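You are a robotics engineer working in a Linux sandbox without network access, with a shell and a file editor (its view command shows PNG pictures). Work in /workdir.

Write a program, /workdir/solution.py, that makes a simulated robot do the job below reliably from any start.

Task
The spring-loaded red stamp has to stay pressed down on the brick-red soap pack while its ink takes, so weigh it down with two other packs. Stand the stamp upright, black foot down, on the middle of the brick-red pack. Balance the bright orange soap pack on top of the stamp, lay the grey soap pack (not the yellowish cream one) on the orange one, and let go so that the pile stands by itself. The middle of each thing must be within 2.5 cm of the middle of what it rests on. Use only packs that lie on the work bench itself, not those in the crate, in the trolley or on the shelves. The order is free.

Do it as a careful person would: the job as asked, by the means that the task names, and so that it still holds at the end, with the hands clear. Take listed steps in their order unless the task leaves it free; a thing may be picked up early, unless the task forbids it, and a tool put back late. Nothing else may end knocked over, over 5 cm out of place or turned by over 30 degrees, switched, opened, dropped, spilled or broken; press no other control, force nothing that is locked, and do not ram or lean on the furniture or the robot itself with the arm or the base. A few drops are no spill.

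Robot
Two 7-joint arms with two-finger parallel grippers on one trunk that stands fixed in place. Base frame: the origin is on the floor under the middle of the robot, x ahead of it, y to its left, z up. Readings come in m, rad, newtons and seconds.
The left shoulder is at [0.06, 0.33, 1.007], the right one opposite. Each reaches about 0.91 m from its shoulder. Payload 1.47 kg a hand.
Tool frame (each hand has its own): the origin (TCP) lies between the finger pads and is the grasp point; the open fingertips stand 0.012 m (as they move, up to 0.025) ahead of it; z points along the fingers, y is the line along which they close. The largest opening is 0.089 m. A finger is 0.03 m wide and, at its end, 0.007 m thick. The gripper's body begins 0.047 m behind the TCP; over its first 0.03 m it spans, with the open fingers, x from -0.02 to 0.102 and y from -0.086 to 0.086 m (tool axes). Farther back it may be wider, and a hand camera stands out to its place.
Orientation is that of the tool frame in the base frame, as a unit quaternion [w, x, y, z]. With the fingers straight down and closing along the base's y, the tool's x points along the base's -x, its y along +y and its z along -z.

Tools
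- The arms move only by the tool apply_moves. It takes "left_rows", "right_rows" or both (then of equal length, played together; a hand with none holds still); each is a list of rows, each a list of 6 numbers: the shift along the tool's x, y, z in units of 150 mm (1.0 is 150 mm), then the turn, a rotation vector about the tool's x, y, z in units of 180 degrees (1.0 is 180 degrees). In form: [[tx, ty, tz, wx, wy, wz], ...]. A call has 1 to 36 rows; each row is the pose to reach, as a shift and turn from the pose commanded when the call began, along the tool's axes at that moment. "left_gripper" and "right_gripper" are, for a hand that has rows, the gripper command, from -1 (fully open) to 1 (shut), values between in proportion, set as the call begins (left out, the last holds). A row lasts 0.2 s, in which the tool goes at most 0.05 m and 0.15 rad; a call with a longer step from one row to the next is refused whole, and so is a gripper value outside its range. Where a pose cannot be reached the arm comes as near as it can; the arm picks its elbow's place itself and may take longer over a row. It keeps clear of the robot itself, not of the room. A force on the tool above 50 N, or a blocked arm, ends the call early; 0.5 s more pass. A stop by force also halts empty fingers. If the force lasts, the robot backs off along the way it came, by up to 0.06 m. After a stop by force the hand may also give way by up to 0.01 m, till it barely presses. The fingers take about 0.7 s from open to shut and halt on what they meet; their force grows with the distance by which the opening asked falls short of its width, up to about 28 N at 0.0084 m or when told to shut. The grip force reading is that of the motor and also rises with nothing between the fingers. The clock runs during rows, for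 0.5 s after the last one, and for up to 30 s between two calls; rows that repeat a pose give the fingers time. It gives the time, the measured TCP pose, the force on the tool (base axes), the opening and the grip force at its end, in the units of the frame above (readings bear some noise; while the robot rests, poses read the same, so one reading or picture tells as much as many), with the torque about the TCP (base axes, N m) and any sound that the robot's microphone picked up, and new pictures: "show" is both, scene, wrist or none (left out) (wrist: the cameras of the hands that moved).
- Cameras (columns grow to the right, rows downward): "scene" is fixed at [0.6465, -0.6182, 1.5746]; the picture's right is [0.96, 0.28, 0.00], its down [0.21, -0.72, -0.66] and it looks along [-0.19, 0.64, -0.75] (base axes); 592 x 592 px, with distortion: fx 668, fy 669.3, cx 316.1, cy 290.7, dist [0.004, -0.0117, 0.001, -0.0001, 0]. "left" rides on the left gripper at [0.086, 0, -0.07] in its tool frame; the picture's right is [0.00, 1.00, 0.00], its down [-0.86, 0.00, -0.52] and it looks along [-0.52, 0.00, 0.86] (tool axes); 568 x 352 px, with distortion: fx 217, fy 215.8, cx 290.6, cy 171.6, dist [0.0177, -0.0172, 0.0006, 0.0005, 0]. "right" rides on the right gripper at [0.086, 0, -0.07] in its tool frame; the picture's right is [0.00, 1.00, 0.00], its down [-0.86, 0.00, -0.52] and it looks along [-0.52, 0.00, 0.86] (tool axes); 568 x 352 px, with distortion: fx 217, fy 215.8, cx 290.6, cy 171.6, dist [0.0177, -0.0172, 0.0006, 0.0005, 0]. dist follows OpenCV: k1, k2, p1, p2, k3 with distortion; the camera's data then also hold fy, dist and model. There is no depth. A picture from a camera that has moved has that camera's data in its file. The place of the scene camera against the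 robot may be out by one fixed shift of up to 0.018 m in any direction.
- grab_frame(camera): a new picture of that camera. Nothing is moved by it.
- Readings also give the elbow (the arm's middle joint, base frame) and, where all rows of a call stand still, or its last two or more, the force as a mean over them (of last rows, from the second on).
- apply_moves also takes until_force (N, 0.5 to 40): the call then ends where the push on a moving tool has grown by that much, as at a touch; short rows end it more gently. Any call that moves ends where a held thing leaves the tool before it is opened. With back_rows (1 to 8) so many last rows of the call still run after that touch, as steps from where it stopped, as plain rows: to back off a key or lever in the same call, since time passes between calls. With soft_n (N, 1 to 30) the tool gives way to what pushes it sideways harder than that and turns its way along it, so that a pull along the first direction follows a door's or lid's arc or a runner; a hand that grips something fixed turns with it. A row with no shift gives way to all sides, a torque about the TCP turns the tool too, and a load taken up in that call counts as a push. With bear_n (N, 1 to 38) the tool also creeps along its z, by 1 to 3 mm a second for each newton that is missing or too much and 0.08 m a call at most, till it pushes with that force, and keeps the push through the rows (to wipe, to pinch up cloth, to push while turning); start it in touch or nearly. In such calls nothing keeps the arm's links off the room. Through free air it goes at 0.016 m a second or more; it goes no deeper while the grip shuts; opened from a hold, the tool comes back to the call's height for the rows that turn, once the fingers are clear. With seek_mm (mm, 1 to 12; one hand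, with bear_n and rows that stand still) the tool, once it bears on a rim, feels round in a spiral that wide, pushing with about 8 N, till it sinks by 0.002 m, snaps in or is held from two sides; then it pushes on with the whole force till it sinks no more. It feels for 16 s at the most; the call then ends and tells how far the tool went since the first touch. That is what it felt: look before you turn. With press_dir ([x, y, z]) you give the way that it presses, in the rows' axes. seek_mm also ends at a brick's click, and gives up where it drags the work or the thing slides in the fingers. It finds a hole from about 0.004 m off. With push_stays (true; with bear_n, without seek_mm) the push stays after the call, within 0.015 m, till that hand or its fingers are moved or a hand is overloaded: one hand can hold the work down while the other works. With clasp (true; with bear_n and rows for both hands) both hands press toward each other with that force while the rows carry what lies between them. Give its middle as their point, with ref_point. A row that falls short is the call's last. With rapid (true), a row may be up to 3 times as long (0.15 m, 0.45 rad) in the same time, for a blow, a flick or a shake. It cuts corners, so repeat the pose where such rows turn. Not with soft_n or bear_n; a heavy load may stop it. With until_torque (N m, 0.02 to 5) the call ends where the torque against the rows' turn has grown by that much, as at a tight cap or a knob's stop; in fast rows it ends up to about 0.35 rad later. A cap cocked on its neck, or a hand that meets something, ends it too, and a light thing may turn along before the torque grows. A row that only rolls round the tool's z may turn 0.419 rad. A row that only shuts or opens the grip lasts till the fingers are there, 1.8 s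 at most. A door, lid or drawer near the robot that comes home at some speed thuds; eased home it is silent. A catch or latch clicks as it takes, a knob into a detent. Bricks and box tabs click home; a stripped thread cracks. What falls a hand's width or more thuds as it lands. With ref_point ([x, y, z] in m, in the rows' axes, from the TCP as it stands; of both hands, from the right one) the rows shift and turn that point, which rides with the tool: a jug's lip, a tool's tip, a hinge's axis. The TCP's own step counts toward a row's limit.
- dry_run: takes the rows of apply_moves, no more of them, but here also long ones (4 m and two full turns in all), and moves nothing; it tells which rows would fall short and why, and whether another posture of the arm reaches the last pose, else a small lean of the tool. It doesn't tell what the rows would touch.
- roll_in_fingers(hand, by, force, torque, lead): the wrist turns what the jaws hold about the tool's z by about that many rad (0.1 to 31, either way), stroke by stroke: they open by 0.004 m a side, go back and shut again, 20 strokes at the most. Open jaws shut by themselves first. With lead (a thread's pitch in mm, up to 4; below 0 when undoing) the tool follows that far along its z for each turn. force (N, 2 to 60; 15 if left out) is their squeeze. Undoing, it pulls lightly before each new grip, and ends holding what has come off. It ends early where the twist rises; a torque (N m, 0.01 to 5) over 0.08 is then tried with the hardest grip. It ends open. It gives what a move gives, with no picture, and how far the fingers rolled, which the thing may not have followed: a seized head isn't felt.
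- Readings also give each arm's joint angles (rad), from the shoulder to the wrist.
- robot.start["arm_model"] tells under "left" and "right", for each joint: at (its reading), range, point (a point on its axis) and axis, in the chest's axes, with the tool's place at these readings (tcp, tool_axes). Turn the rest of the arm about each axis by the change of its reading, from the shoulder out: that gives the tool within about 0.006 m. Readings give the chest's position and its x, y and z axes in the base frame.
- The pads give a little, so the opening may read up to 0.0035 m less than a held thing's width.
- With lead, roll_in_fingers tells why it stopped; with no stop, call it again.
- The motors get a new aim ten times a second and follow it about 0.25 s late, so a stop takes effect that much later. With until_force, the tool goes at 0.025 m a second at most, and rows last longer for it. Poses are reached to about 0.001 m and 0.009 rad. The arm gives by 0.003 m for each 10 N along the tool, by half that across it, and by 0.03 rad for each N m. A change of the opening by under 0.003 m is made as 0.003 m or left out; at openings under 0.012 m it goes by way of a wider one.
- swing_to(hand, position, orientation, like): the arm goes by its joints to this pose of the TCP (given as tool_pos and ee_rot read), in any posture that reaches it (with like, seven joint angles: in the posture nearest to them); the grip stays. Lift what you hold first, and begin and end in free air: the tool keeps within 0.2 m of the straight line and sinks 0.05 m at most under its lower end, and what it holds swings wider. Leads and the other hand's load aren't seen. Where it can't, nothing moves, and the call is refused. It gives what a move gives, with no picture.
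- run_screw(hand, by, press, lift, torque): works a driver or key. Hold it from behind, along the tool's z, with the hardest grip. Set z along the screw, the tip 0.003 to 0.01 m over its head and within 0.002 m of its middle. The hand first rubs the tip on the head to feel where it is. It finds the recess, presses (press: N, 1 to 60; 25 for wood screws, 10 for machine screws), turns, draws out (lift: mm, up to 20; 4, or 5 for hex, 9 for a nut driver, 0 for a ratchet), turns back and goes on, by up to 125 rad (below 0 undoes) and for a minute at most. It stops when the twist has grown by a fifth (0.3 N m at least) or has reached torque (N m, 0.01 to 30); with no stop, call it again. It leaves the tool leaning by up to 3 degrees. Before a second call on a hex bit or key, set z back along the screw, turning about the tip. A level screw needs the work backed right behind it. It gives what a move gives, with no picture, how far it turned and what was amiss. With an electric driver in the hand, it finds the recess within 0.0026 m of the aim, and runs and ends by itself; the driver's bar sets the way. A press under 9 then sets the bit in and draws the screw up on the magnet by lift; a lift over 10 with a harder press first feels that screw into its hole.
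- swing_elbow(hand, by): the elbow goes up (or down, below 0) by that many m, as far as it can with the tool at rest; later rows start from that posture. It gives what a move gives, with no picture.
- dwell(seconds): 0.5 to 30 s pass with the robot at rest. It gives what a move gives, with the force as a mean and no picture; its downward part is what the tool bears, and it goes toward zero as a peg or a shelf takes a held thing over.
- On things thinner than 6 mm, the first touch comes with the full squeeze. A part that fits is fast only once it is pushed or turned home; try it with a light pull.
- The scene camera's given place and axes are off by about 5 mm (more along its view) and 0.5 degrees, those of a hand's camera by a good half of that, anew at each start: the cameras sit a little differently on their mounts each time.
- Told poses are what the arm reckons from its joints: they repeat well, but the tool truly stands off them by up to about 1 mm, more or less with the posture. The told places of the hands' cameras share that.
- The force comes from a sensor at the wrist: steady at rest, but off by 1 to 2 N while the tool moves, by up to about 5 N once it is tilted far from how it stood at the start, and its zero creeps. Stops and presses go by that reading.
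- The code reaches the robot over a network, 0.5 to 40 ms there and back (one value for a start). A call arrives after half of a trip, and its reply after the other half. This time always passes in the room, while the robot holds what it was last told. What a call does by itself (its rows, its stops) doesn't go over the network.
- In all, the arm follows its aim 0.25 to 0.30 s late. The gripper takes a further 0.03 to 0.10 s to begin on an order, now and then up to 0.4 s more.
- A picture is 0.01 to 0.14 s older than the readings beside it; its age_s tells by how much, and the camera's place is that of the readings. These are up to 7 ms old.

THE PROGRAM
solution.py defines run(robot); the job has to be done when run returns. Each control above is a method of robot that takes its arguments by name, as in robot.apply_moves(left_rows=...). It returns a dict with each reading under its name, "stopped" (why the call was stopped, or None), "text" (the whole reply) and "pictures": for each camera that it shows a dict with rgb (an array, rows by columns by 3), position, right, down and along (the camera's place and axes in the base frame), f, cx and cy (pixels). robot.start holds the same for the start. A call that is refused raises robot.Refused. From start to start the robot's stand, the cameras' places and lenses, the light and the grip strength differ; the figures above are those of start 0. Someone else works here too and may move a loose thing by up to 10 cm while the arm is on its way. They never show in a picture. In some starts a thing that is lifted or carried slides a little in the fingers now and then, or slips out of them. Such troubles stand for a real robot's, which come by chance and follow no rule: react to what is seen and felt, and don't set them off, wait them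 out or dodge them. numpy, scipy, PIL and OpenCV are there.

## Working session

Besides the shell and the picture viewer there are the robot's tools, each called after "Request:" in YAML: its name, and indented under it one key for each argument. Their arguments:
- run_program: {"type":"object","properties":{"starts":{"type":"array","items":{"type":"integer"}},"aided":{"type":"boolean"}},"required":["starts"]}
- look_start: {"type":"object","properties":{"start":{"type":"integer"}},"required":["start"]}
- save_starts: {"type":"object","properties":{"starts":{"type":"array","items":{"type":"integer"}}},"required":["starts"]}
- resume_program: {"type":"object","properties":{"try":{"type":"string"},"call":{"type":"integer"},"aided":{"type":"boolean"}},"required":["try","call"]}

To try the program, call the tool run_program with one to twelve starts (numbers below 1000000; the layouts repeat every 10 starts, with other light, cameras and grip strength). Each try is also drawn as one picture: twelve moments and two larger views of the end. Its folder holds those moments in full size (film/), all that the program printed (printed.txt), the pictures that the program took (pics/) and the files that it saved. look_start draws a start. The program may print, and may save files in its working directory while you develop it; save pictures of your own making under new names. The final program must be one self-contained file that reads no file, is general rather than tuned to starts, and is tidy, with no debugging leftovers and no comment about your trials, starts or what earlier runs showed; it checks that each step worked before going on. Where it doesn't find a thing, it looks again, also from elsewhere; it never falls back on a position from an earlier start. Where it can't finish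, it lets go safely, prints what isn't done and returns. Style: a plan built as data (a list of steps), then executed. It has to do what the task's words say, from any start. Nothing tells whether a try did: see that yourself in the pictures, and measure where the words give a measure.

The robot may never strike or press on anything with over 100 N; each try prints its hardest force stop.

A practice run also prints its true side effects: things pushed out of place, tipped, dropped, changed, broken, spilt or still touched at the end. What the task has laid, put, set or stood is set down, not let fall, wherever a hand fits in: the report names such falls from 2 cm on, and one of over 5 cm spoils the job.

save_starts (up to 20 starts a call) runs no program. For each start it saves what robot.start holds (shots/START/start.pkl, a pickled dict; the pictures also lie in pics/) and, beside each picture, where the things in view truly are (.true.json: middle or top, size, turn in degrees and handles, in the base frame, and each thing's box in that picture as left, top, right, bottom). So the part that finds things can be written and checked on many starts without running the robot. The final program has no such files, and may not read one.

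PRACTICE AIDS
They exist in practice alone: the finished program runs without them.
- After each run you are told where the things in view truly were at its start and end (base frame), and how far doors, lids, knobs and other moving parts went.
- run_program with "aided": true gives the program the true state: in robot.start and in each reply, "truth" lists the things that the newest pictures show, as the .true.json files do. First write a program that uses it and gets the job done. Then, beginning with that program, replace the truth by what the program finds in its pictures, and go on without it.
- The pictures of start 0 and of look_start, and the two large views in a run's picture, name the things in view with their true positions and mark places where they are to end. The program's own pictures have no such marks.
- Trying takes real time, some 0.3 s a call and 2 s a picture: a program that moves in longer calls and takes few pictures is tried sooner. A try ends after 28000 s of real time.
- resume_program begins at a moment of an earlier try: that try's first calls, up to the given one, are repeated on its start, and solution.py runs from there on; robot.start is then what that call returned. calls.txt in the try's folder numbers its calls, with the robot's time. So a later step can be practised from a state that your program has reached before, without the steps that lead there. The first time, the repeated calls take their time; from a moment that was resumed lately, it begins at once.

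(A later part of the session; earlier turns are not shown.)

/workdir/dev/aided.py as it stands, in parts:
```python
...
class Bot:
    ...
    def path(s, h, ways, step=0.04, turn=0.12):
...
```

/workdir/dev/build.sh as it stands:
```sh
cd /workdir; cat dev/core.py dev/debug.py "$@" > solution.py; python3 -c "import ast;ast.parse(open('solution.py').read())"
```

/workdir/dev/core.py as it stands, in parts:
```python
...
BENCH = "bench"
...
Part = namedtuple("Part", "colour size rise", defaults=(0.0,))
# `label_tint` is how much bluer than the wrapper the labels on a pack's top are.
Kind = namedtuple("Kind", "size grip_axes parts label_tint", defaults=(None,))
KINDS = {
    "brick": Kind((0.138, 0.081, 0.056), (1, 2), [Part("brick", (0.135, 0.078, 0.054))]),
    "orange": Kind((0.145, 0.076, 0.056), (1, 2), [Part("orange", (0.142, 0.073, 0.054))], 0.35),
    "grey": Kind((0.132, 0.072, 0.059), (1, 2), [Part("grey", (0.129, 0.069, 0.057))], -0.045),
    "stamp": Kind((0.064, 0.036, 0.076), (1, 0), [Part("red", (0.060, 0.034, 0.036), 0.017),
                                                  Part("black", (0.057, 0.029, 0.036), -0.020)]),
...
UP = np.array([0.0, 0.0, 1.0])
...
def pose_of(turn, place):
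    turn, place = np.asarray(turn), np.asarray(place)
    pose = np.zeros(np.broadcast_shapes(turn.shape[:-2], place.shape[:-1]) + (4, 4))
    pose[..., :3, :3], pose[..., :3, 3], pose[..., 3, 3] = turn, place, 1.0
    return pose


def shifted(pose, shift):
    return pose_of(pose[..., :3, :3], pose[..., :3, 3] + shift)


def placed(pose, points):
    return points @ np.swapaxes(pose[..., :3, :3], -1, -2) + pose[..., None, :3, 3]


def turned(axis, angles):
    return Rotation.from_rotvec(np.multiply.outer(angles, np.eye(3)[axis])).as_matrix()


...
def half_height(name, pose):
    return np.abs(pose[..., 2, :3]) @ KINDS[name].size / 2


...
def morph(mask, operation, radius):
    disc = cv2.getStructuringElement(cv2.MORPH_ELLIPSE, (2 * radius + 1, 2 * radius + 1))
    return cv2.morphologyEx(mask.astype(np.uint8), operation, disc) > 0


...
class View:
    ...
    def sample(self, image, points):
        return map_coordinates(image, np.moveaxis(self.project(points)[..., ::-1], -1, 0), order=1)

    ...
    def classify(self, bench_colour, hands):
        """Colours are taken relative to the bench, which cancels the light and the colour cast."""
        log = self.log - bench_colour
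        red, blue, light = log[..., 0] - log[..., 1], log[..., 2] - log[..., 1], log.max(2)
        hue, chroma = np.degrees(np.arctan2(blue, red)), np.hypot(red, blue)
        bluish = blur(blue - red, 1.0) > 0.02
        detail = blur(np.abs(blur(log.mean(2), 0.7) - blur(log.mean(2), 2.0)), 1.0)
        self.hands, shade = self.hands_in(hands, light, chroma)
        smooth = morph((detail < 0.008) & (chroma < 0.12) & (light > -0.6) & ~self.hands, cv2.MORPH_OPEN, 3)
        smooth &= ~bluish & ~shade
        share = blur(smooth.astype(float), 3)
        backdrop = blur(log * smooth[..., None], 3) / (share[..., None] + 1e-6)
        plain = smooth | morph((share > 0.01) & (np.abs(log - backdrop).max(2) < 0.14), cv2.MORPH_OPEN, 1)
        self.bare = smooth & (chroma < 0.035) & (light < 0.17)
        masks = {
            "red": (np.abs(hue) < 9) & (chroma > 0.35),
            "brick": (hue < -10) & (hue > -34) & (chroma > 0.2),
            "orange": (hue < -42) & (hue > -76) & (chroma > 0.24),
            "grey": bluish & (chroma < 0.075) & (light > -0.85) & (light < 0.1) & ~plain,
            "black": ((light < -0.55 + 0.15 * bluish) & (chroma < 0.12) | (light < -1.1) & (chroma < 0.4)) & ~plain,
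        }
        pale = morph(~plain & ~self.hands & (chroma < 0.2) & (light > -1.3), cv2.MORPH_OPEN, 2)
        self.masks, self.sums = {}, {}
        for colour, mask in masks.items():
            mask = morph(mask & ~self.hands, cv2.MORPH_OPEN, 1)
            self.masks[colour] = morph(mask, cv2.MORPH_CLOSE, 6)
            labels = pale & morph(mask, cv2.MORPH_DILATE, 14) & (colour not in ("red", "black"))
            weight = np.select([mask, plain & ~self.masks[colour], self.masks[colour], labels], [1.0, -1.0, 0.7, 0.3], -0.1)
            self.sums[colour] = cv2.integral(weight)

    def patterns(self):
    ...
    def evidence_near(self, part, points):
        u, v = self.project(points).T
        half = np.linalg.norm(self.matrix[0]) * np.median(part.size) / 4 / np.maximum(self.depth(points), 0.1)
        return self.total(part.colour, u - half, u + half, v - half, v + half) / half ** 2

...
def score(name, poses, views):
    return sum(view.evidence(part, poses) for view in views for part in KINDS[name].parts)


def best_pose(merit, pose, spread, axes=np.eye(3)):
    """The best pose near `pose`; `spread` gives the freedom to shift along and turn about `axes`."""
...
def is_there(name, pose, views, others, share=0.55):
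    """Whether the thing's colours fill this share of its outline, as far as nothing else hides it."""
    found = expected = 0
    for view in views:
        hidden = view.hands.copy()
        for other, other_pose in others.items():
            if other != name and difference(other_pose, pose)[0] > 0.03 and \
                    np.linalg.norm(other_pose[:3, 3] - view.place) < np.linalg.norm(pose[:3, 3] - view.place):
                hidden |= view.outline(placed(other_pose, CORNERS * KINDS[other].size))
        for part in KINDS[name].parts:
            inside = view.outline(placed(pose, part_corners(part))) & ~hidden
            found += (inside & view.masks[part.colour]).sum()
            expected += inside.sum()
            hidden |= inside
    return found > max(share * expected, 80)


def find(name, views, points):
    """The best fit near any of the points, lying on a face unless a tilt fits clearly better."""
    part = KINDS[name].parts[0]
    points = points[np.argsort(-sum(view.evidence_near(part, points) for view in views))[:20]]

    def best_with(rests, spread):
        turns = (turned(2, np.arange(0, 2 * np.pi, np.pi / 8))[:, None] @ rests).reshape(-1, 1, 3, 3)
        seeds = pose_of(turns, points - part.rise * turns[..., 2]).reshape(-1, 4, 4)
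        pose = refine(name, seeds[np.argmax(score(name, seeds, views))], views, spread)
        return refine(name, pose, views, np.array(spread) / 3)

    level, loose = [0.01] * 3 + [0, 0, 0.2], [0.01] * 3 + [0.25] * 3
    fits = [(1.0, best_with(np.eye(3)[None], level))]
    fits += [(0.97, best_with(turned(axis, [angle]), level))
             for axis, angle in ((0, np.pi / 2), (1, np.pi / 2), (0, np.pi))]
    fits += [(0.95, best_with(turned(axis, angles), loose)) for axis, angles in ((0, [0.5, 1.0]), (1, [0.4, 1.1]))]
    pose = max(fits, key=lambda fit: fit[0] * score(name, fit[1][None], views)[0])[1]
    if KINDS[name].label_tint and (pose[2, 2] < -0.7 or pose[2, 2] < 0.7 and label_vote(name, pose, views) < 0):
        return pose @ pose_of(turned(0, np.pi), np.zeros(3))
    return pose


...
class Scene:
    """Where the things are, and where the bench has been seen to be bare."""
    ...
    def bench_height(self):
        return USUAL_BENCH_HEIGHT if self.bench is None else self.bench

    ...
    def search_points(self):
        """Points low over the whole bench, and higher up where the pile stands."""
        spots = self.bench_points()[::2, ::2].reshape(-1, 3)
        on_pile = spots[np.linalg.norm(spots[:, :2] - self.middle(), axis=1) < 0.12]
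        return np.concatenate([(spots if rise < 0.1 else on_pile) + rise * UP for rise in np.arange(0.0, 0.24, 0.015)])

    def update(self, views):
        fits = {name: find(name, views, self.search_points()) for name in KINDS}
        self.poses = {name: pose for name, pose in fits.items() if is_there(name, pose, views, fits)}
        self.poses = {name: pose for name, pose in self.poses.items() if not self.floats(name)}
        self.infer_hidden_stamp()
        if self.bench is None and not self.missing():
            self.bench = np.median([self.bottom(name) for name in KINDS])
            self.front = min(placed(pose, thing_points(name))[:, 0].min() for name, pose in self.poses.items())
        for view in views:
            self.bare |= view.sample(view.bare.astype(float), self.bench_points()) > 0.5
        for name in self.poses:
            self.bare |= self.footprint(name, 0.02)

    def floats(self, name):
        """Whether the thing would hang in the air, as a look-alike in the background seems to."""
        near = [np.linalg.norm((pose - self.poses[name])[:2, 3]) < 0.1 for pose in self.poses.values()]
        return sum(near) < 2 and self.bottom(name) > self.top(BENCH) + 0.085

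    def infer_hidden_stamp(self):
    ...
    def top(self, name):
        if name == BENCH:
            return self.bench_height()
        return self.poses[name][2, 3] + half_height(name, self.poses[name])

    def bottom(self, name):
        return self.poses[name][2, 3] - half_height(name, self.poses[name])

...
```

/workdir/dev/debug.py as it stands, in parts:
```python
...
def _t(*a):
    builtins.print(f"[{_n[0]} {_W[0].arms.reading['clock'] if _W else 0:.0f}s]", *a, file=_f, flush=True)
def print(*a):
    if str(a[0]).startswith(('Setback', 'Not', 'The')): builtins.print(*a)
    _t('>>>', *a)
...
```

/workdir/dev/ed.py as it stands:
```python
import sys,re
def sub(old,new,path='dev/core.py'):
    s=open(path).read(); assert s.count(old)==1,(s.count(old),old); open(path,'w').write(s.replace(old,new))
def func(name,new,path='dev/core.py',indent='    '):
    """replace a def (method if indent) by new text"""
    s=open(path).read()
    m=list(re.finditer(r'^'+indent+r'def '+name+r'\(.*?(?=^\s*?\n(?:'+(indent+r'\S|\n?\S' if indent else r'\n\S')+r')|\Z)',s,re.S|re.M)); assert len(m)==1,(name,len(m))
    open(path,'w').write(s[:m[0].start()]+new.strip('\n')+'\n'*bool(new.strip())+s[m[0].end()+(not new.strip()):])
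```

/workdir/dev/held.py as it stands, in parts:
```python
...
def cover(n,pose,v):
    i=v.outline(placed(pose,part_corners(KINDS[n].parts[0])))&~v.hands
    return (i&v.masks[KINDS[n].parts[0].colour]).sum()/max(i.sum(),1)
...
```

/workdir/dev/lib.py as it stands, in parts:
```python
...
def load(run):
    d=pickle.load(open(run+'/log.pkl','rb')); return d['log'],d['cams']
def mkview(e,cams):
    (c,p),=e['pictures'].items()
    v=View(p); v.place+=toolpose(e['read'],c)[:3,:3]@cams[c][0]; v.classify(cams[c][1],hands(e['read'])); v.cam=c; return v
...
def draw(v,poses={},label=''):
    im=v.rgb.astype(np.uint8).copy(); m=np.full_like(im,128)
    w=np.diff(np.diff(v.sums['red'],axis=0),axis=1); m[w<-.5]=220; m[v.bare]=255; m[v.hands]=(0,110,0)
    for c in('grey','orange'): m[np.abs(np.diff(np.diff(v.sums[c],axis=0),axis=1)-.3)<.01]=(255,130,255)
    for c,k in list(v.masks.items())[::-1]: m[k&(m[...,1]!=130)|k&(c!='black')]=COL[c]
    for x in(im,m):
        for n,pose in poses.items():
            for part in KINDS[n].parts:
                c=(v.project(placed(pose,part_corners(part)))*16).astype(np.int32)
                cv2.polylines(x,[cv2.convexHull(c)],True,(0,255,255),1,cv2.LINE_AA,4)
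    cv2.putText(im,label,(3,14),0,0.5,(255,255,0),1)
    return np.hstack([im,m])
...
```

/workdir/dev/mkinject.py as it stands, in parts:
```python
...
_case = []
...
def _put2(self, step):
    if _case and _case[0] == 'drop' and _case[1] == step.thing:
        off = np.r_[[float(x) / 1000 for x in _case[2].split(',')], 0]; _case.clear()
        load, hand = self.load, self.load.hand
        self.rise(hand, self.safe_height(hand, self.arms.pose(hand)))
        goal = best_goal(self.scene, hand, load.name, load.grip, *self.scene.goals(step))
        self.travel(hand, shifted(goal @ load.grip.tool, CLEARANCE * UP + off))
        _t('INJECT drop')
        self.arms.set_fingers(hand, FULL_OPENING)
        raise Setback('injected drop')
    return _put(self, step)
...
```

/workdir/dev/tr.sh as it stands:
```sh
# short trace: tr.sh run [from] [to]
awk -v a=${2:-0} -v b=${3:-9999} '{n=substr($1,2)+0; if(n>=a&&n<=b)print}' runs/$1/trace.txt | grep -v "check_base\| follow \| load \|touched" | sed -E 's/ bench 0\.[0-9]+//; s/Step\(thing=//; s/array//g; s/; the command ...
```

```bash
cd /workdir && python3 - <<'E'
import sys; sys.path.insert(0,'dev')
from ed import *
sub("""# `label_tint` is how much bluer than the wrapper the labels on a pack's top are.
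Kind = namedtuple("Kind", "size grip_axes parts label_tint", defaults=(None,))""",
"""# `sticker` is how much brighter than the wrapper the barcode sticker under a pack is.
Kind = namedtuple("Kind", "size grip_axes parts sticker", defaults=(None,))""")
sub("(0.142, 0.073, 0.054))], 0.35)","(0.142, 0.073, 0.054))], 0.33)")
sub("(0.129, 0.069, 0.057))], -0.045)","(0.129, 0.069, 0.057))], 0.15)")
sub("""        self.masks, self.sums = {}, {}
        for colour, mask in masks.items():
            mask = morph(mask & ~self.hands, cv2.MORPH_OPEN, 1)
            self.masks[colour] = morph(mask, cv2.MORPH_CLOSE, 6)
            labels = pale & morph(mask, cv2.MORPH_DILATE, 14) & (colour not in ("red", "black"))
            weight = np.select([mask, plain & ~self.masks[colour], self.masks[colour], labels], [1.0, -1.0, 0.7, 0.3], -0.1)
            self.sums[colour] = cv2.integral(weight)
""","""        self.cover, self.sums = {}, {}
        for colour, mask in masks.items():
            mask = morph(mask & ~self.hands, cv2.MORPH_OPEN, 1)
            filled = morph(mask, cv2.MORPH_CLOSE, 6)
            labels = pale & morph(mask, cv2.MORPH_DILATE, 14) & (colour not in ("red", "black"))
            self.cover[colour] = np.select([filled, labels], [1.0, 0.6], 0.0)
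            self.sums[colour] = cv2.integral(np.select([mask, filled, plain, labels], [1.0, 0.7, -1.0, 0.3], -0.1))
""")
sub("found += (inside & view.masks[part.colour]).sum()","found += view.cover[part.colour][inside].sum()")
func("find",'''
def find(name, views, points, floor):
    """The best fit above `floor` near any of the points, lying on a face unless a tilt fits clearly better."""
    part = KINDS[name].parts[0]
    points = points[np.argsort(-sum(view.evidence_near(part, points) for view in views))[:20]]

    def lifted(poses):
        return shifted(poses, np.maximum(floor + half_height(name, poses) - poses[..., 2, 3], 0)[..., None] * UP)

    def merit(poses):
        return score(name, lifted(poses), views)

    def best_with(rests, spread):
        turns = (turned(2, np.arange(0, 2 * np.pi, np.pi / 8))[:, None] @ rests).reshape(-1, 1, 3, 3)
        seeds = pose_of(turns, points - part.rise * turns[..., 2]).reshape(-1, 4, 4)
        pose = best_pose(merit, lifted(seeds[np.argmax(merit(seeds))]), spread)
        return lifted(best_pose(merit, lifted(pose), np.array(spread) / 3))

    level, loose = [0.01] * 3 + [0, 0, 0.2], [0.01] * 3 + [0.25] * 3
    fits = [(1.0, best_with(np.eye(3)[None], level))]
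    fits += [(0.97, best_with(turned(axis, [angle]), level))
             for axis, angle in ((0, np.pi / 2), (1, np.pi / 2), (0, np.pi))]
    fits += [(0.95, best_with(turned(axis, angles), loose)) for axis, angles in ((0, [0.5, 1.0]), (1, [0.4, 1.1]))]
    pose = max(fits, key=lambda fit: fit[0] * merit(fit[1][None])[0])[1]
    if not KINDS[name].sticker:
        return pose
    both_ways = [pose, pose @ pose_of(turned(0, np.pi), np.zeros(3))]
    trust = 1.0 if pose[2, 3] < floor + 0.09 else 0.0
    return max(both_ways, key=lambda way: 0.3 * way[2, 2] + trust * sticker_vote(name, way, views))
''',indent='')
func("label_vote",'''
def sticker_vote(name, pose, views):
    """Above zero if the pack's sticker is on the face that the pose has as its bottom, below if on its top."""
    kind = KINDS[name]
    grid = np.mgrid[-0.05:0.051:0.002, -0.03:0.031:0.002, 0:1].transpose(1, 2, 3, 0)[:, :, 0]
    rim = np.pad(np.zeros((9, 17), np.float32), [(3, 3), (2, 2)], constant_values=1)
    vote = 0.0
    for view in views:
        sight = (view.place - pose[:3, 3]) @ pose[:3, :3]
        side = np.sign(sight[2])
        points = placed(pose, grid + side * kind.parts[0].size[2] / 2 * UP)
        face = view.sample(view.log.mean(2), points)
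        contrast = cv2.matchTemplate(face[14:-14], rim, cv2.TM_CCORR).max() / rim.sum() - np.median(face)
        in_sight = view.sample(view.cover[kind.parts[0].colour], points).mean() ** 4
        area = max(abs(sight[2]) - kind.size[2] / 2, 0) / np.linalg.norm(sight) ** 3
        vote -= side * area * in_sight * (np.clip(contrast / kind.sticker, 0, 1) - 0.55)
    return vote
''',indent='')
sub("""        fits = {name: find(name, views, self.search_points()) for name in KINDS}
""","""        floor = self.bench_height() - (0.03 if self.bench is None else 0.002)
        fits = {name: find(name, views, self.search_points(), floor) for name in KINDS}
""")
sub("for c,k in list(v.masks.items())[::-1]: m[","for c,k in list(v.cover.items())[::-1]: k=k>.9; m[",'dev/lib.py')
E
cat > dev/evalsurv.py <<'E'
"""re-run every logged survey with the present core; print the bad ones"""
import sys; sys.path.insert(0,'dev')
from lib import *
tot=bad=0
for r in sys.argv[1:]:
    log,cams=load('runs/'+r); groups=[]
    for i,e in enumerate(log):
        if 'survey' not in e['tag']: continue
        nxt=log[i+1] if i+1<len(log) else None
        starts_new=nxt is not None and nxt['n']==e['n']+1 and 'survey' in nxt['tag']
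        if starts_new: groups.append([])
        if groups: groups[-1].append(e)
    s=Scene(); s.bench=0.85 if r[:3] in ('014',) else None
    for g in groups:
        vs=[mkview(e,cams) for e in g]
        for k in range(2,len(g)+1,2):
            s.update(vs[:k]); tr={}
            for e in g[:k]: tr.update(e['truth'])
            out=[]
            for n in KINDS:
                t=tr[n]
                if n not in s.poses: out.append(f'{n} MISSING/{t["tilt"]}'); continue
                p=s.poses[n]; d=(p[:3,3]+(0.006*p[:3,2] if n=='stamp' else 0)-t['centre'])*1000; tilt=np.degrees(np.arccos(np.clip(p[2,2],-1,1)))
                if np.abs(d).max()>8 or abs(tilt-t['tilt'])>8: out.append(f'{n} {d} tilt {tilt:.0f}/{t["tilt"]} z {t["centre"][2]}')
            tot+=1; bad+=bool(out)
            if out: print(r,g[k-1]['n'],k,' | '.join(out),flush=True)
print(bad,'of',tot)
E
export OMP_NUM_THREADS=1 OPENBLAS_NUM_THREADS=1; (python3 dev/evalsurv.py 014_start1 015_start0 015_start5 015_start2 015_start4 > /tmp/a1 2>&1 &  python3 dev/evalsurv.py 013_start1 013_start3 013_start6 013_start7 012_start0 012_start2 012_start4 012_start5 > /tmp/a2 2>&1; wait); cat /tmp/a1 /tmp/a2
```

```text
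014_start1 4 2 orange [4.6 1.8 1.4] tilt 0/90 z 0.888
014_start1 29 2 orange [ 3.7 -2.6 -2.3] tilt 0/90 z 0.888
014_start1 117 2 orange [ 4.4  0.5 -0.8] tilt 0/180 z 0.878
014_start1 197 2 orange [2.8 0.9 1.3] tilt 0/180 z 1.002
014_start1 231 2 orange [2.5 1.1 1.3] tilt 0/180 z 1.002
014_start1 236 4 orange [ 1.9  0.3 -0.9] tilt 0/180 z 1.002
014_start1 278 2 orange [ 3.2 -0.4  1.7] tilt 0/180 z 0.998
015_start5 235 2 grey [18.6  4.2 -1.7] tilt 0/180 z 1.055
015_start5 240 4 grey [ 1.1  0.9 -5.6] tilt 0/180 z 1.055
9 of 45
012_start0 143 2 grey [8.1 1.2 5. ] tilt 0/0 z 1.055
012_start2 102 2 stamp [ 8.1 -0.3  4.6] tilt 0/0 z 0.942
012_start2 119 2 stamp [8.6 0.8 4.2] tilt 0/0 z 0.942
012_start2 168 2 stamp [ 8.7 -0.3  6.6] tilt 0/0 z 0.938
012_start5 144 2 grey [9.4 0.5 2.5] tilt 0/0 z 1.055
5 of 51
```

```bash
cd /workdir && python3 - <<'E'
import sys; sys.path.insert(0,'dev')
from ed import *
s=open('dev/core.py').read()
a=s.index('def find(name'); b=s.index('def sticker_vote')
t=s[a:b].replace('lifted','settled').replace('floor','bench')
t=t.replace('''"""The best fit above `bench` near any of the points, lying on a face unless a tilt fits clearly better."""''','''"""The best fit near any of the points, lying on a face unless a tilt fits clearly better."""''')
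t=t.replace('''        return shifted(poses, np.maximum(bench + half_height(name, poses) - poses[..., 2, 3], 0)[..., None] * UP)
''','''        gap = poses[..., 2, 3] - half_height(name, poses) - bench
        return shifted(poses, np.where(gap < 0.03, -gap, 0)[..., None] * UP)
''')
open('dev/core.py','w').write(s[:a]+t+s[b:])
sub("""        floor = self.bench_height() - (0.03 if self.bench is None else 0.002)
        fits = {name: find(name, views, self.search_points(), floor) for name in KINDS}
""","""        fits = {name: find(name, views, self.search_points(), self.bench or 0.0) for name in KINDS}
""")
E
export OMP_NUM_THREADS=1 OPENBLAS_NUM_THREADS=1; (python3 dev/evalsurv.py 014_start1 015_start0 015_start5 015_start2 015_start4 > /tmp/a1 2>&1 &  python3 dev/evalsurv.py 013_start1 013_start3 013_start6 013_start7 012_start0 012_start2 012_start4 012_start5 > /tmp/a2 2>&1; wait); cat /tmp/a1 /tmp/a2
```

```text
014_start1 117 2 orange [4.  0.6 0. ] tilt 0/180 z 0.878
014_start1 197 2 orange [2.8 0.9 1.3] tilt 0/180 z 1.002
014_start1 231 2 orange [2.5 1.1 1.3] tilt 0/180 z 1.002
014_start1 236 4 orange [ 1.9  0.3 -0.9] tilt 0/180 z 1.002
014_start1 278 2 orange [ 3.2 -0.4  1.7] tilt 0/180 z 0.998
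015_start5 182 2 grey [ 247.4 -485.2   97.8] tilt 26/180 z 0.879
015_start5 235 2 grey [18.6  4.2 -1.7] tilt 0/180 z 1.055
015_start5 240 4 grey [ 1.1  0.9 -5.6] tilt 0/180 z 1.055
8 of 45
013_start3 162 2 stamp [ 2.3 -0.9  8.2] tilt 0/0 z 0.938
012_start0 143 2 grey [8.1 1.2 5. ] tilt 0/0 z 1.055
012_start2 119 2 grey [-8.4  0.2  1.4] tilt 0/0 z 0.879 | stamp [8.  0.2 5.2] tilt 0/0 z 0.942
012_start5 144 2 grey [9.4 0.5 2.5] tilt 0/0 z 1.055
4 of 51
```

```bash
cd /workdir && python3 - <<'E'
import sys; sys.path.insert(0,'dev')
from ed import *
sub("""        return sum(near) < 2 and self.bottom(name) > self.top(BENCH) + 0.085
""","""        return sum(near) < 2 and self.bottom(name) > self.top(BENCH) + (0.03 if self.bench else 0.085)
""")
sub("off = np.r_[[float(x) / 1000 for x in _case[2].split(',')], 0]; _case.clear()","off = np.r_[[float(x) / 1000 for x in _case[2].split(',')], 0]",'dev/mkinject.py')
sub("        _t('INJECT drop')\n","        _t('INJECT drop'); _case.clear()\n",'dev/mkinject.py')
E
python3 dev/mkinject.py 8:drop:stamp:0,-39 9:drop:orange:0,-35 11:drop:grey:0,33 12:drop:orange:45,10
```

```text
(no output)
```

Request:
run_program:
  starts: [8,9,11,12]
  aided: true

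```text
start 8: the program ran to its end; ended at 503 s after 336 calls; force stops 0; side effects: none; picture: runs/016_start8/film.png
truly, at the start (base frame, m): self-inking stamp middle [0.55, 0.12, 0.894], turned 90.0 degrees; turmeric soap pack middle [0.57, -0.05, 0.878], turned 90.0 degrees; sticky herbal soap pack middle [0.57, -0.25, 0.878], turned 90.0 degrees; dusty rose soap pack middle [0.59, 0.25, 0.879], turned 90.0 degrees; stamp's sprung foot middle [0.55, 0.12, 0.869], slid to -0.0 (shut 0.0, open 0.012)
truly, at the end (base frame, m): self-inking stamp middle [0.57, -0.049, 0.938], turned -179.0 degrees; turmeric soap pack middle [0.57, -0.05, 0.878], turned 90.0 degrees; sticky herbal soap pack middle [0.57, -0.047, 0.998], turned 91.0 degrees; dusty rose soap pack middle [0.569, -0.046, 1.055], turned 92.0 degrees; stamp's sprung foot middle [0.57, -0.049, 0.925], slid to 0.012 (shut 0.0, open 0.012)
truly, parts that move: stamp's sprung foot slides from 0 (shut) to 12 (open) mm: -0 at the start, -0 to 12 on the way, 12 at the end; top pedestal drawer slides from 0 (shut) to 455 (open) mm: 0 at the start, 0 to 0 on the way, 0 at the end; scan key slides from 0 (shut) to 2 (open) mm: -0 at the start, -0 to -0 on the way, -0 at the end
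Setback: stopped in row 1 (right hand): the held thing left the tool; the commanded pose is now the measured one.
Setback: injected drop.
Setback: stopped in row 5 (right hand): the held thing left the tool; the commanded pose is now the measured one.
Setback: no room to set the stamp down as it is held.
The pile stands.

start 9: the program ran to its end; ended at 622 s after 418 calls; force stops 0; side effects: dusty herb was dropped, not set down; picture: runs/016_start9/film.png
truly, at the start (base frame, m): self-inking stamp middle [0.6, 0.07, 0.894], turned 90.0 degrees; turmeric soap pack middle [0.62, -0.1, 0.878], turned 90.0 degrees; sticky herbal soap pack middle [0.62, -0.3, 0.878], turned 90.0 degrees; dusty rose soap pack middle [0.64, 0.2, 0.879], turned 90.0 degrees; stamp's sprung foot middle [0.6, 0.07, 0.869], slid to -0.0 (shut 0.0, open 0.012)
truly, at the end (base frame, m): self-inking stamp middle [0.618, -0.091, 0.938], turned -1.0 degrees; turmeric soap pack middle [0.621, -0.089, 0.878], turned 89.0 degrees; sticky herbal soap pack middle [0.618, -0.091, 0.998], turned 88.0 degrees; dusty rose soap pack middle [0.617, -0.091, 1.055], turned 73.0 degrees; stamp's sprung foot middle [0.618, -0.091, 0.925], slid to 0.012 (shut 0.0, open 0.012)
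truly, parts that move: stamp's sprung foot slides from 0 (shut) to 12 (open) mm: -0 at the start, -0 to 12 on the way, 12 at the end; top pedestal drawer slides from 0 (shut) to 455 (open) mm: 0 at the start, 0 to 0 on the way, 0 at the end; scan key slides from 0 (shut) to 2 (open) mm: -0 at the start, -0 to -0 on the way, -0 at the end
Setback: the orange pack has moved.
Setback: injected drop.
Setback: stopped in row 5 (right hand): the held thing left the tool; the commanded pose is now the measured one.
Setback: stopped in row 4 (right hand): the held thing left the tool; the commanded pose is now the measured one.
The pile stands.

start 11: the program ran to its end; ended at 814 s after 497 calls; force stops 0; side effects: none; picture: runs/016_start11/film.png
truly, at the start (base frame, m): self-inking stamp middle [0.55, 0.17, 0.894], turned 90.0 degrees; turmeric soap pack middle [0.57, 0.0, 0.878], turned 90.0 degrees; sticky herbal soap pack middle [0.57, -0.2, 0.878], turned 90.0 degrees; dusty rose soap pack middle [0.59, 0.3, 0.879], turned 90.0 degrees; stamp's sprung foot middle [0.55, 0.17, 0.869], slid to -0.0 (shut 0.0, open 0.012)
truly, at the end (base frame, m): self-inking stamp middle [0.57, 0.001, 0.942], turned 0.0 degrees; turmeric soap pack middle [0.57, 0.0, 0.878], turned 90.0 degrees; sticky herbal soap pack middle [0.569, -0.003, 1.002], turned 90.0 degrees; dusty rose soap pack middle [0.572, 0.203, 0.916], turned 150.0 degrees; stamp's sprung foot middle [0.57, 0.001, 0.925], slid to 0.0082 (shut 0.0, open 0.012)
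truly, parts that move: stamp's sprung foot slides from 0 (shut) to 12 (open) mm: -0 at the start, -0 to 8.2 on the way, 8.2 at the end; scan key slides from 0 (shut) to 2 (open) mm: -0 at the start, -0 to -0 on the way, -0 at the end
Setback: injected drop.
Setback: the grey pack has moved.
Setback: the grey pack has moved.
Setback: the grey pack has moved.
Setback: the grey pack has moved.
Setback: the grey pack has moved.
Not done: the grey pack is not on the orange pack.

start 12: the program ran to its end; ended at 552 s after 381 calls; force stops 0; side effects: none; picture: runs/016_start12/film.png
truly, at the start (base frame, m): self-inking stamp middle [0.55, 0.12, 0.894], turned 90.0 degrees; turmeric soap pack middle [0.57, -0.05, 0.878], turned 90.0 degrees; sticky herbal soap pack middle [0.57, -0.25, 0.878], turned 90.0 degrees; dusty rose soap pack middle [0.59, 0.25, 0.879], turned 90.0 degrees; stamp's sprung foot middle [0.55, 0.12, 0.869], slid to -0.0 (shut 0.0, open 0.012)
truly, at the end (base frame, m): self-inking stamp middle [0.568, -0.048, 0.938], turned 1.0 degrees; turmeric soap pack middle [0.57, -0.05, 0.878], turned 90.0 degrees; sticky herbal soap pack middle [0.567, -0.048, 0.998], turned -90.0 degrees; dusty rose soap pack middle [0.564, -0.05, 1.055], turned 90.0 degrees; stamp's sprung foot middle [0.568, -0.048, 0.925], slid to 0.012 (shut 0.0, open 0.012)
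truly, parts that move: stamp's sprung foot slides from 0 (shut) to 12 (open) mm: -0 at the start, -0 to 12 on the way, 12 at the end; kitchen scale tare button slides from 0 (shut) to 2 (open) mm: -0 at the start, -0 to -0 on the way, -0 at the end; scan key slides from 0 (shut) to 2 (open) mm: -0 at the start, -0 to -0 on the way, -0 at the end; top pedestal drawer slides from 0 (shut) to 455 (open) mm: 0 at the start, 0 to 0 on the way, 0 at the end
Setback: stopped in row 5 (right hand): the held thing left the tool; the commanded pose is now the measured one.
Setback: injected drop.
The pile stands.
```

```bash
cd /workdir && bash dev/tr.sh 016_start9 100 | grep -v "survey 2" | cut -c1-200; cat runs/016_start9/printed.txt | tail -3; ls runs/016_start9
```

```text
[103 154s] survey 4 3.2s brick ok | orange d[ 2.9 -0.6 3. ] yaw -52 tilt 90/90 | grey ok | stamp ok strays ['stamp', 'orange']
[103 154s] >>> Setting the stamp on the bench.
[105 160s] choose 0.3s 'stamp', base='bench') ('right', ([-2.3, 0. , 20.6]), ([37. , 57. , 16.2]))
[127 187s] goal [ 610. -450. 891.] up [0. 0. 1.]
[145 219s] survey 4 3.4s brick ok | orange d[ 2.3 -2. 3. ] yaw -53 tilt 90/90 | grey ok | stamp ok strays ['orange']
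[145 219s] >>> Setting the orange pack on the bench.
[147 225s] choose 0.1s 'orange', base='bench') ('right', ([-11.5, 0. , -6.9]), ([57. , 77. , 32.8]))
[162 245s] stopped put/rise stopped in row 5 (right hand): the held thing left the tool
[162 245s] >>> Setback: stopped in row 5 (right hand): the held thing left the tool
[175 271s] survey 4 3.3s brick ok | orange d[ 2.3 -1.3 3. ] yaw -30 tilt 90/90 | grey ok | stamp ok strays ['orange']
[175 271s] >>> Setting the orange pack on the bench.
[177 276s] choose 0.1s 'orange', base='bench') ('right', ([-13.3, 0. , -6.9]), ([57. , 77. , 32.8]))
[199 307s] goal [ 610. -320. 925.5] up [-1. -0. 0.]
[219 341s] survey 4 3.1s brick d[ 3.6 -5. 3. ] yaw 1 tilt 0/0 | orange d[ 1.6 -2.5 3.5] yaw -2 tilt 90/90 | grey ok | stamp ok strays ['orange']
[221 347s] choose 0.3s 'orange', base='bench') ('right', ([-77.1, -0. , 75.6]), ([76. , 88.8, 63.9]))
[244 385s] goal [ 610. -320. 881.] up [0. 0. 1.]
[263 418s] survey 4 4.1s brick ok | orange ok | grey ok | stamp ok strays []
[263 418s] >>> Setting the stamp on the brick-red pack.
[265 424s] choose 0.1s 'stamp', base='brick') ('right', ([-1.4, -0. , 20.6]), ([37. , 57. , 16.2]))
[304 471s] >>> Setting the orange pack on the stamp.
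[306 474s] choose 0.0s 'orange', base='stamp') ('right', ([30.4, -0. , 20.6]), ([76. , 88.8, 24.3]))
[326 499s] stopped put/travel/rise stopped in row 4 (right hand): the held thing left the tool
[326 499s] >>> Setback: stopped in row 4 (right hand): the held thing left the tool
[338 521s] survey 4 3.1s brick ok | orange ok | grey ok | stamp ok strays []
[338 521s] >>> Setting the orange pack on the stamp.
[340 526s] choose 0.0s 'orange', base='stamp') ('right', ([15.1, -0. , 20.6]), ([76. , 88.8, 24.3]))
[370 562s] TRUE stamp [0.618, -0.091, 0.95] -> [0.618, -0.091, 0.941] -1.0 0
[370 562s] TRUE orange [0.618, -0.091, 1.01] -> [0.618, -0.091, 1.001] 88.0 0
[375 569s] >>> Setting the grey pack on the orange pack.
[377 573s] choose 0.0s 'grey', base='orange') ('left', ([-1.6, -0. , 27.5]), ([72. , 88.8, 25.6]))
[379 576s] track inspect/follow orange 4.3 2
[418 622s] >>> The pile stands.
[418 622s] END {'stamp': ([0.618, -0.091, 0.938], 0), 'brick': ([0.621, -0.089, 0.878], 0), 'orange': ([0.618, -0.091, 0.998], 0), 'grey': ([0.617, -0.091, 1.055], 0)}
Setback: stopped in row 5 (right hand): the held thing left the tool; the commanded pose is now the measured one.
Setback: stopped in row 4 (right hand): the held thing left the tool; the commanded pose is now the measured one.
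The pile stands.
calls.txt
film
film.png
log.pkl
pics
printed.txt
solution.py
trace.txt
```

View /workdir/runs/016_start9/film.png

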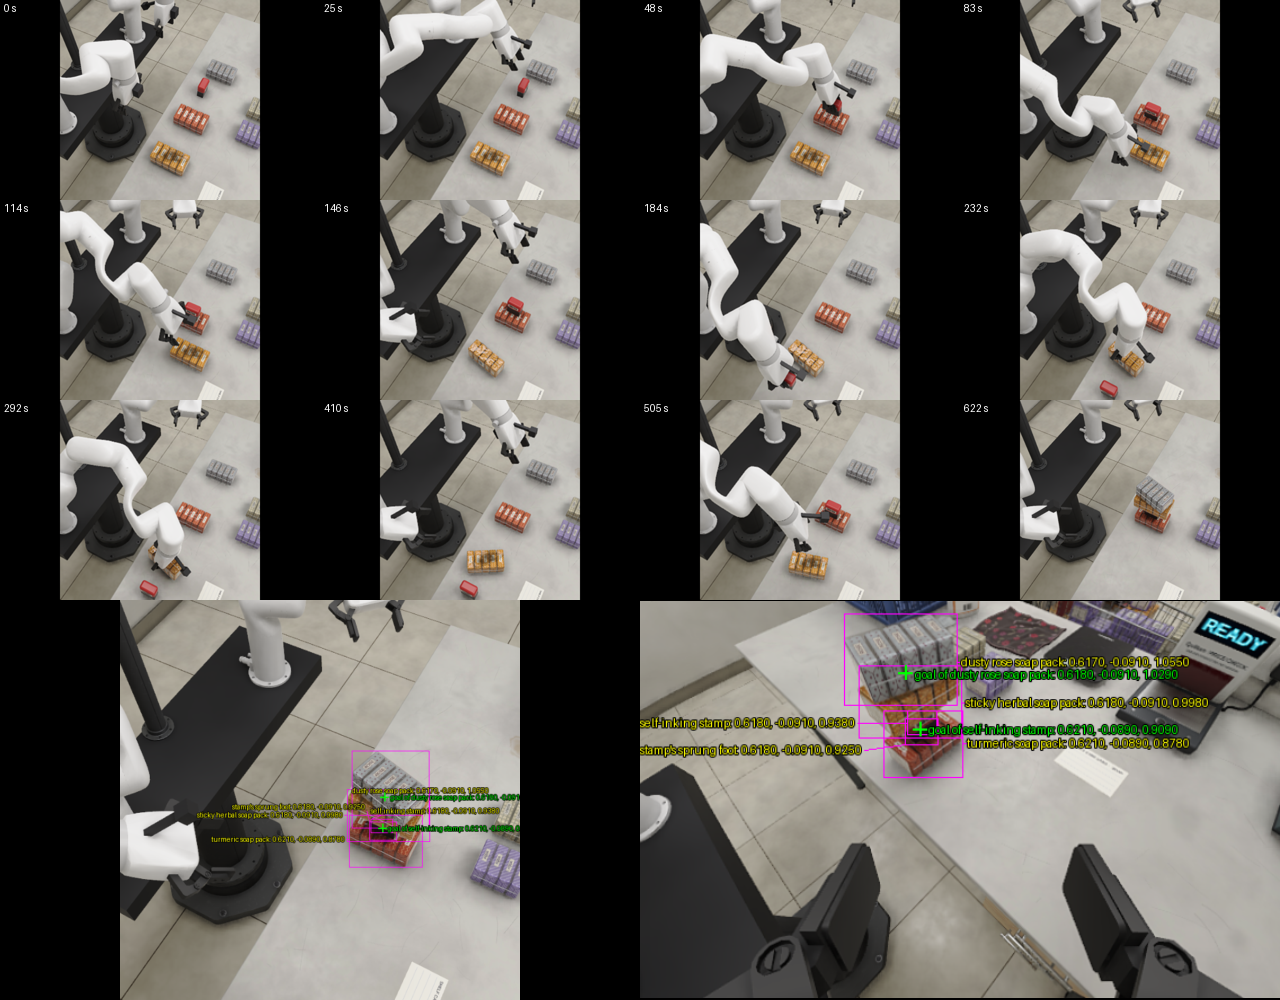

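```bash
cd /workdir && for r in 016_start9 016_start12 016_start11 016_start8; do echo == $r; grep -A5 -B2 "INJECT" runs/$r/trace.txt | grep -v check_base | cut -c1-150; done; grep -il "thud" runs/016*/calls.txt runs/016*/trace.txt; sed -n '92,96p' runs/016_start9/calls.txt | cut -c1-200;  awk '{n=substr($1,2)+0; if((n>=150&&n<=170)||(n>=315&&n<=333)||(n>=195&&n<=260))print}' runs/016_start9/trace.txt | grep -v "survey\|check_base" | cut -c1-150
```

```text
== 016_start9
[80 116s]  follow pick orange d[ 1.4 -4.4  3. ] yaw 1 tilt 0/0
[85 123s]  load pick 0.1s slide [-3.3 -0.   7.8] -0 orange d[ 1.2 -3.2 -4.7] yaw -0 tilt 1/0 w 0.0759
[90 131s] INJECT drop
[91 132s]   TRUE stamp [0.621, -0.1, 0.95] -> [0.62, -0.073, 0.95] -5.0 0
[91 132s]   TRUE brick [0.62, -0.1, 0.878] -> [0.621, -0.089, 0.878] 89.0 0
[91 132s] >>> Setback: injected drop.
[97 141s] survey 2 1.9s bench 0.852983751561639 brick d[ 4.2 -3.   3. ] yaw 1 tilt 0/0 | orange d[ 2.4 -3.7  3. ] yaw -55 tilt 90/90 | grey d[ 1.3 -0.
[103 154s] survey 4 3.2s bench 0.852983751561639 brick d[ 3.5 -3.3  3. ] yaw 1 tilt 0/0 | orange d[ 2.9 -0.6  3. ] yaw -52 tilt 90/90 | grey d[ 3.6 -2
== 016_start12
[91 132s]  follow pick orange d[0.7 0.7 0. ] yaw 0 tilt 0/0
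[96 140s]  load pick 0.2s slide [-0.8 -0.   1.6] 0 orange d[ 0.8  0.5 -1.3] yaw 0 tilt 0/0 w 0.0763
[101 148s] INJECT drop
[102 150s]   TRUE stamp [0.568, -0.05, 0.95] -> [0.556, -0.05, 0.95] 2.0 0
[102 150s] >>> Setback: injected drop.
[108 158s] survey 2 1.6s bench 0.8500375252526151 brick d[6.7 0.7 0. ] yaw 1 tilt 0/0 | orange d[0.8 1.2 3.7] yaw 1 tilt 153/155 | grey d[0.9 1.1 0.5]
[114 171s] survey 4 2.9s bench 0.8500375252526151 brick d[1.9 0.6 0. ] yaw 1 tilt 0/0 | orange d[1.4 0.1 2.8] yaw 1 tilt 153/155 | grey d[0.6 0.5 0.5]
[114 171s] >>> Setting the stamp on the bench.
== 016_start11
[108 142s]  follow pick grey d[0.4 0.6 1.6] yaw 0 tilt 0/0
[113 149s]  load pick 0.1s slide [-0.8  0.   4.9] -0 grey d[ 1.4 -0.5 -4.3] yaw 0 tilt 0/0 w 0.0721
[118 158s] INJECT drop
[119 160s]   TRUE orange [0.57, 0.002, 1.002] -> [0.569, -0.003, 1.002] 90.0 0
[119 160s] >>> Setback: injected drop.
[125 168s] survey 2 1.6s bench 0.8510537097472336 brick d[ 4.7 -0.6  1.1] yaw 0 tilt 0/0 | orange d[ 3.2 -0.5  1.9] yaw 0 tilt 0/0 | grey d[ 3.  -2.4 
[131 181s] survey 4 2.9s bench 0.8510537097472336 brick d[ 3.3 -2.8  1.1] yaw 0 tilt 0/0 | orange d[ 1.9  1.2 -0.2] yaw -0 tilt 0/0 | grey d[ 1.6 -4.3
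[131 181s] >>> Setting the grey pack on the bench.
== 016_start8
[50 87s]  follow pick stamp d[-0.   0.8  1.7] yaw 0 tilt 0/0
[55 95s]  load pick 0.1s slide [-1.4  0.   1.7] -0 stamp d[ 0.7 -0.3 -0.7] yaw -0 tilt 0/0 w 0.036
[60 104s] INJECT drop
[61 106s] >>> Setback: injected drop.
[68 118s] survey 2 1.7s bench 0.8516877114906823 brick d[ 3.1 -1.7  1.7] yaw 3 tilt 0/0 | orange d[4.2 1.  1.7] yaw 2 tilt 0/0 | grey d[-0.9  1.9  2.2
[74 131s] survey 4 3.2s bench 0.8516877114906823 brick d[ 2.2 -0.1  1.7] yaw 0 tilt 0/0 | orange d[3.6 2.1 1.7] yaw 0 tilt 0/0 | grey d[-0.   0.7  2.2
[74 131s] >>> Setting the stamp on the bench.
[76 136s] choose 0.2s Step(thing='stamp', base='bench') ('right', array([-88.8,  -6.3,  -6.9]), array([63. , 83. ,  8.8]))
92 133.9 s apply_moves
93 136.1 s apply_moves
94 139.2 s apply_moves
95 140.8 s apply_moves
96 140.8 s grab_frame
[154 233s]  follow pick orange d[-0.5 -2.4  3. ] yaw -55 tilt 90/90
[159 241s]  load pick 0.1s slide [ 1.6 -0.   7.4] -0 orange d[-0.1 -2.7 -4.4] yaw -3 tilt 90/90 w 0.0564
[162 245s]   stopped put/rise stopped in row 5 (right hand): the held thing left the tool; the commanded pose is now the measured one
[162 245s] >>> Setback: stopped in row 5 (right hand): the held thing left the tool; the commanded pose is now the measured one.
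[197 305s]  load put/line_up 1.0s slide [ 1.3 -0.   7.1] 0 orange d[ 0.2 -0.2 -3.2] yaw -63 tilt 90/90 w 0.0561
[199 307s]  load put/line_up 1.0s slide [ 1.5 -0.   6.7] 0 orange d[-0.7 -0.4 -4.4] yaw 22 tilt 90/90 w 0.0561
[199 307s]  goal [ 610.  -320.   925.5] up [-1. -0.  0.]
[204 315s]  touched 4.9 [1.5, -0.7, 0.7] [14.5 -0.1 83. ]
[205 315s]  load put 0.9s slide [ 1.6 -0.   7.1] -0 orange d[ 0.1 -1.5 -4.8] yaw -79 tilt 90/90 w 0.0561
[221 347s] choose 0.3s Step(thing='orange', base='bench') ('right', array([-77.1,  -0. ,  75.6]), array([76. , 88.8, 63.9]))
[223 350s]  follow pick/inspect orange d[ 1.3 -3.5  3.5] yaw -1 tilt 90/90
[228 356s]  follow pick orange d[ 0.2 -2.5  3.5] yaw 0 tilt 90/90
[233 366s]  load pick 0.2s slide [-1.9  0.   0.7] 0 orange d[ 0.3 -2.8  1.2] yaw 41 tilt 90/90 w 0.0759
[237 371s]  load put 1.4s slide [-22.3  -0.    8.6] -0 orange d[-0.5 -2.5 -0.3] yaw 14 tilt 90/90 w 0.0768
[242 383s]  load put/line_up 1.1s slide [-21.7  -0.    8.5] -0 orange d[-0.2 -1.7 -2.5] yaw 0 tilt 0/2 w 0.0765
[244 385s]  load put/line_up 1.1s slide [-22.   -0.    8.4] -0 orange d[-0.3 -2.4 -3. ] yaw 0 tilt 0/2 w 0.0765
[244 385s]  goal [ 610. -320.  881.] up [0. 0. 1.]
[249 393s]  touched -2.4000000000000004 [0.7, 0.2, -1.4] [ 30.1  -0.1 -14.6]
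[250 393s]  load put 1.1s slide [-22.   -0.    8.8] -0 orange d[-0.2 -2.7 -2.4] yaw 0 tilt 0/1 w 0.0765
[316 485s]  follow pick orange d[ 2.1 -0.9  3. ] yaw 0 tilt 0/0
[321 493s]  load pick 0.1s slide [-1.3  0.   3.7] 0 orange d[ 0.5 -0.1 -1. ] yaw 0 tilt 0/0 w 0.0765
[325 497s]  load put 0.8s slide [-1.4  0.   3.8] 0 orange d[ 0.7 -0.  -1.7] yaw 1 tilt 0/0 w 0.0759
[326 499s]   stopped put/travel/rise stopped in row 4 (right hand): the held thing left the tool; the commanded pose is now the measured one
[326 499s] >>> Setback: stopped in row 4 (right hand): the held thing left the tool; the commanded pose is now the measured one.
```

```bash
cd /workdir && python3 - <<'E'
import sys; sys.path.insert(0,'dev')
from lib import *
log,cams=load('runs/016_start9')
for e in log:
    if 226<=e['n']<=251: r=e['read']; print(e['n'],e['tag'],np.array(r['right_tool_pos'])*1000,r['right_ft_force'],r['right_moment'],r['right_gripper_width'],r['right_gripper_force'],e['truth']['orange']['centre'])
E
sed -n 228,238p runs/016_start9/calls.txt; python3 dev/lib.py runs/016_start9 227,228,233,237 2 0.55
```

```text
227 pick/follow [ 610.9 -322.9 1034.8] [0.2, -0.6, 1.2] [0.18, 0.05, 0.0] 0.0888 0.0 [0.61, -0.319, 0.922]
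228 pick/follow [ 610.9 -322.9 1034.8] [0.2, -0.6, 1.2] [0.18, 0.05, 0.0] 0.0888 0.0 [0.61, -0.319, 0.922]
233 pick/check_load [ 610.3 -321.6  932.3] [0.2, -0.9, 3.7] [0.25, 0.05, -0.01] 0.0759 27.9 [0.61, -0.319, 0.922]
237 put/check_load [ 609.8 -321.8 1035.6] [-0.1, -0.4, -3.8] [0.19, 0.04, 0.03] 0.0768 27.5 [0.611, -0.322, 1.005]
242 put/line_up/check_load [ 636.9 -303.6  926.3] [0.1, -0.4, -4.9] [0.14, -0.13, -0.02] 0.0765 25.9 [0.611, -0.317, 0.926]
244 put/line_up/check_load [ 636.1 -305.2  894.8] [0.1, 0.0, -4.9] [0.08, -0.13, 0.0] 0.0765 26.0 [0.61, -0.318, 0.895]
250 put/check_load [ 636.3 -305.4  879.6] [0.7, 0.2, -1.4] [-0.14, 0.08, 0.01] 0.0765 25.9 [0.61, -0.318, 0.879]
228 356.5 s grab_frame
229 357.5 s apply_moves
230 363.1 s apply_moves
231 364.1 s dwell
232 365.9 s apply_moves
233 365.9 s grab_frame
234 368.2 s apply_moves
235 369.2 s dwell
236 370.8 s apply_moves
237 370.8 s grab_frame
238 373.2 s apply_moves
```

View /workdir/my/m.png

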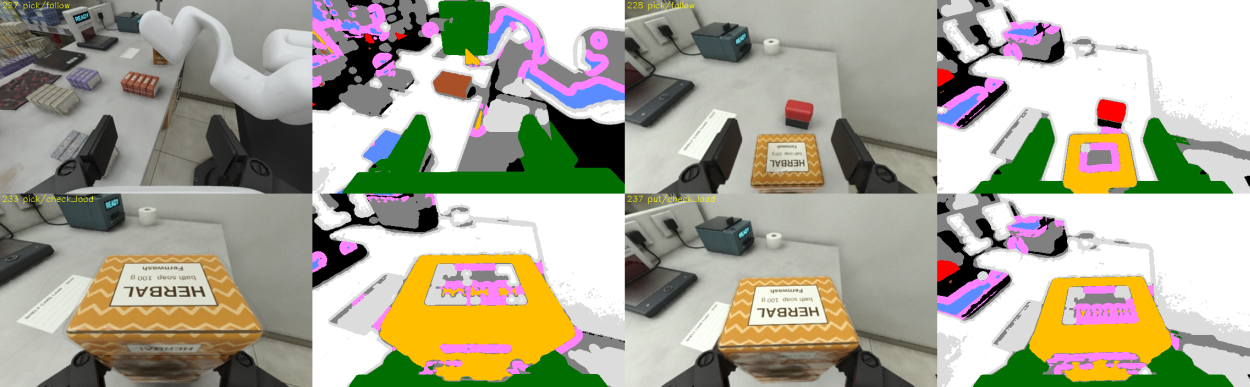

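```bash
cd /workdir && printf 'def run(robot):\n    robot.dwell(seconds=1.0)\n' > solution.py; awk '{n=substr($1,2)+0; if(n>=345&&n<=376)print}' runs/016_start9/trace.txt | grep -v "check_base" | cut -c1-150
```

```text
[349 535s]  follow pick orange d[ 0.9 -4.1  3. ] yaw -0 tilt 0/0
[354 543s]  load pick 0.2s slide [-3.1  0.   7.3] -0 orange d[ 0.6 -2.4 -4.3] yaw -0 tilt 0/0 w 0.0759
[358 547s]  load put 0.8s slide [-11.3   0.   27.9] 0 orange d[ 1.7 -2.2 -4. ] yaw -0 tilt 0/0 w 0.0759
[361 552s]  load put/line_up 0.8s slide [-11.3   0.   27.7] -0 orange d[ 3.  -2.  -4.2] yaw -0 tilt 1/1 w 0.0759
[364 554s]  load put/line_up 1.0s slide [-11.4   0.   27.6] -0 orange d[ 3.2 -2.7 -4.2] yaw 0 tilt 0/1 w 0.0759
[368 560s]  touched -4.6 [0.2, -0.5, -2.8] [-1.6 -0.  20.7]
[369 560s]  load put 0.8s slide [-11.4   0.   27.6] -0 orange d[ 3.  -2.5 -3.8] yaw 0 tilt 0/0 w 0.0759
[370 562s]   TRUE stamp [0.618, -0.091, 0.95] -> [0.618, -0.091, 0.941] -1.0 0
[370 562s]   TRUE orange [0.618, -0.091, 1.01] -> [0.618, -0.091, 1.001] 88.0 0
[375 569s] survey 2 1.5s bench 0.852983751561639 brick d[ 4.6 -4.4  3. ] yaw -0 tilt 0/0 | orange d[ 2.9 -3.5  1.9] yaw -0 tilt 0/0 | grey d[ 1.3 -1. 
[375 569s] >>> Setting the grey pack on the orange pack.
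```

Request:
resume_program:
  try: "016_start9"
  call: 95

```text
start 9: the program ran to its end; ended at 142 s after 1 calls; force stops 0; side effects: none; picture: runs/017_start9/film.png
truly, at the start (base frame, m): self-inking stamp middle [0.6, 0.07, 0.894], turned 90.0 degrees; turmeric soap pack middle [0.62, -0.1, 0.878], turned 90.0 degrees; sticky herbal soap pack middle [0.62, -0.3, 0.878], turned 90.0 degrees; dusty rose soap pack middle [0.64, 0.2, 0.879], turned 90.0 degrees; stamp's sprung foot middle [0.6, 0.07, 0.869], slid to -0.0 (shut 0.0, open 0.012)
truly, at the end (base frame, m): self-inking stamp middle [0.62, -0.073, 0.95], turned -5.0 degrees; turmeric soap pack middle [0.621, -0.089, 0.878], turned 89.0 degrees; sticky herbal soap pack middle [0.608, -0.31, 0.888], turned 131.0 degrees; dusty rose soap pack middle [0.64, 0.2, 0.879], turned 90.0 degrees; stamp's sprung foot middle [0.62, -0.073, 0.925], slid to -0.0 (shut 0.0, open 0.012)
truly, parts that move: stamp's sprung foot slides from 0 (shut) to 12 (open) mm: -0 at the start, -0 to -0 on the way, -0 at the end; scan key slides from 0 (shut) to 2 (open) mm: -0 at the start, -0 to -0 on the way, -0 at the end
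```

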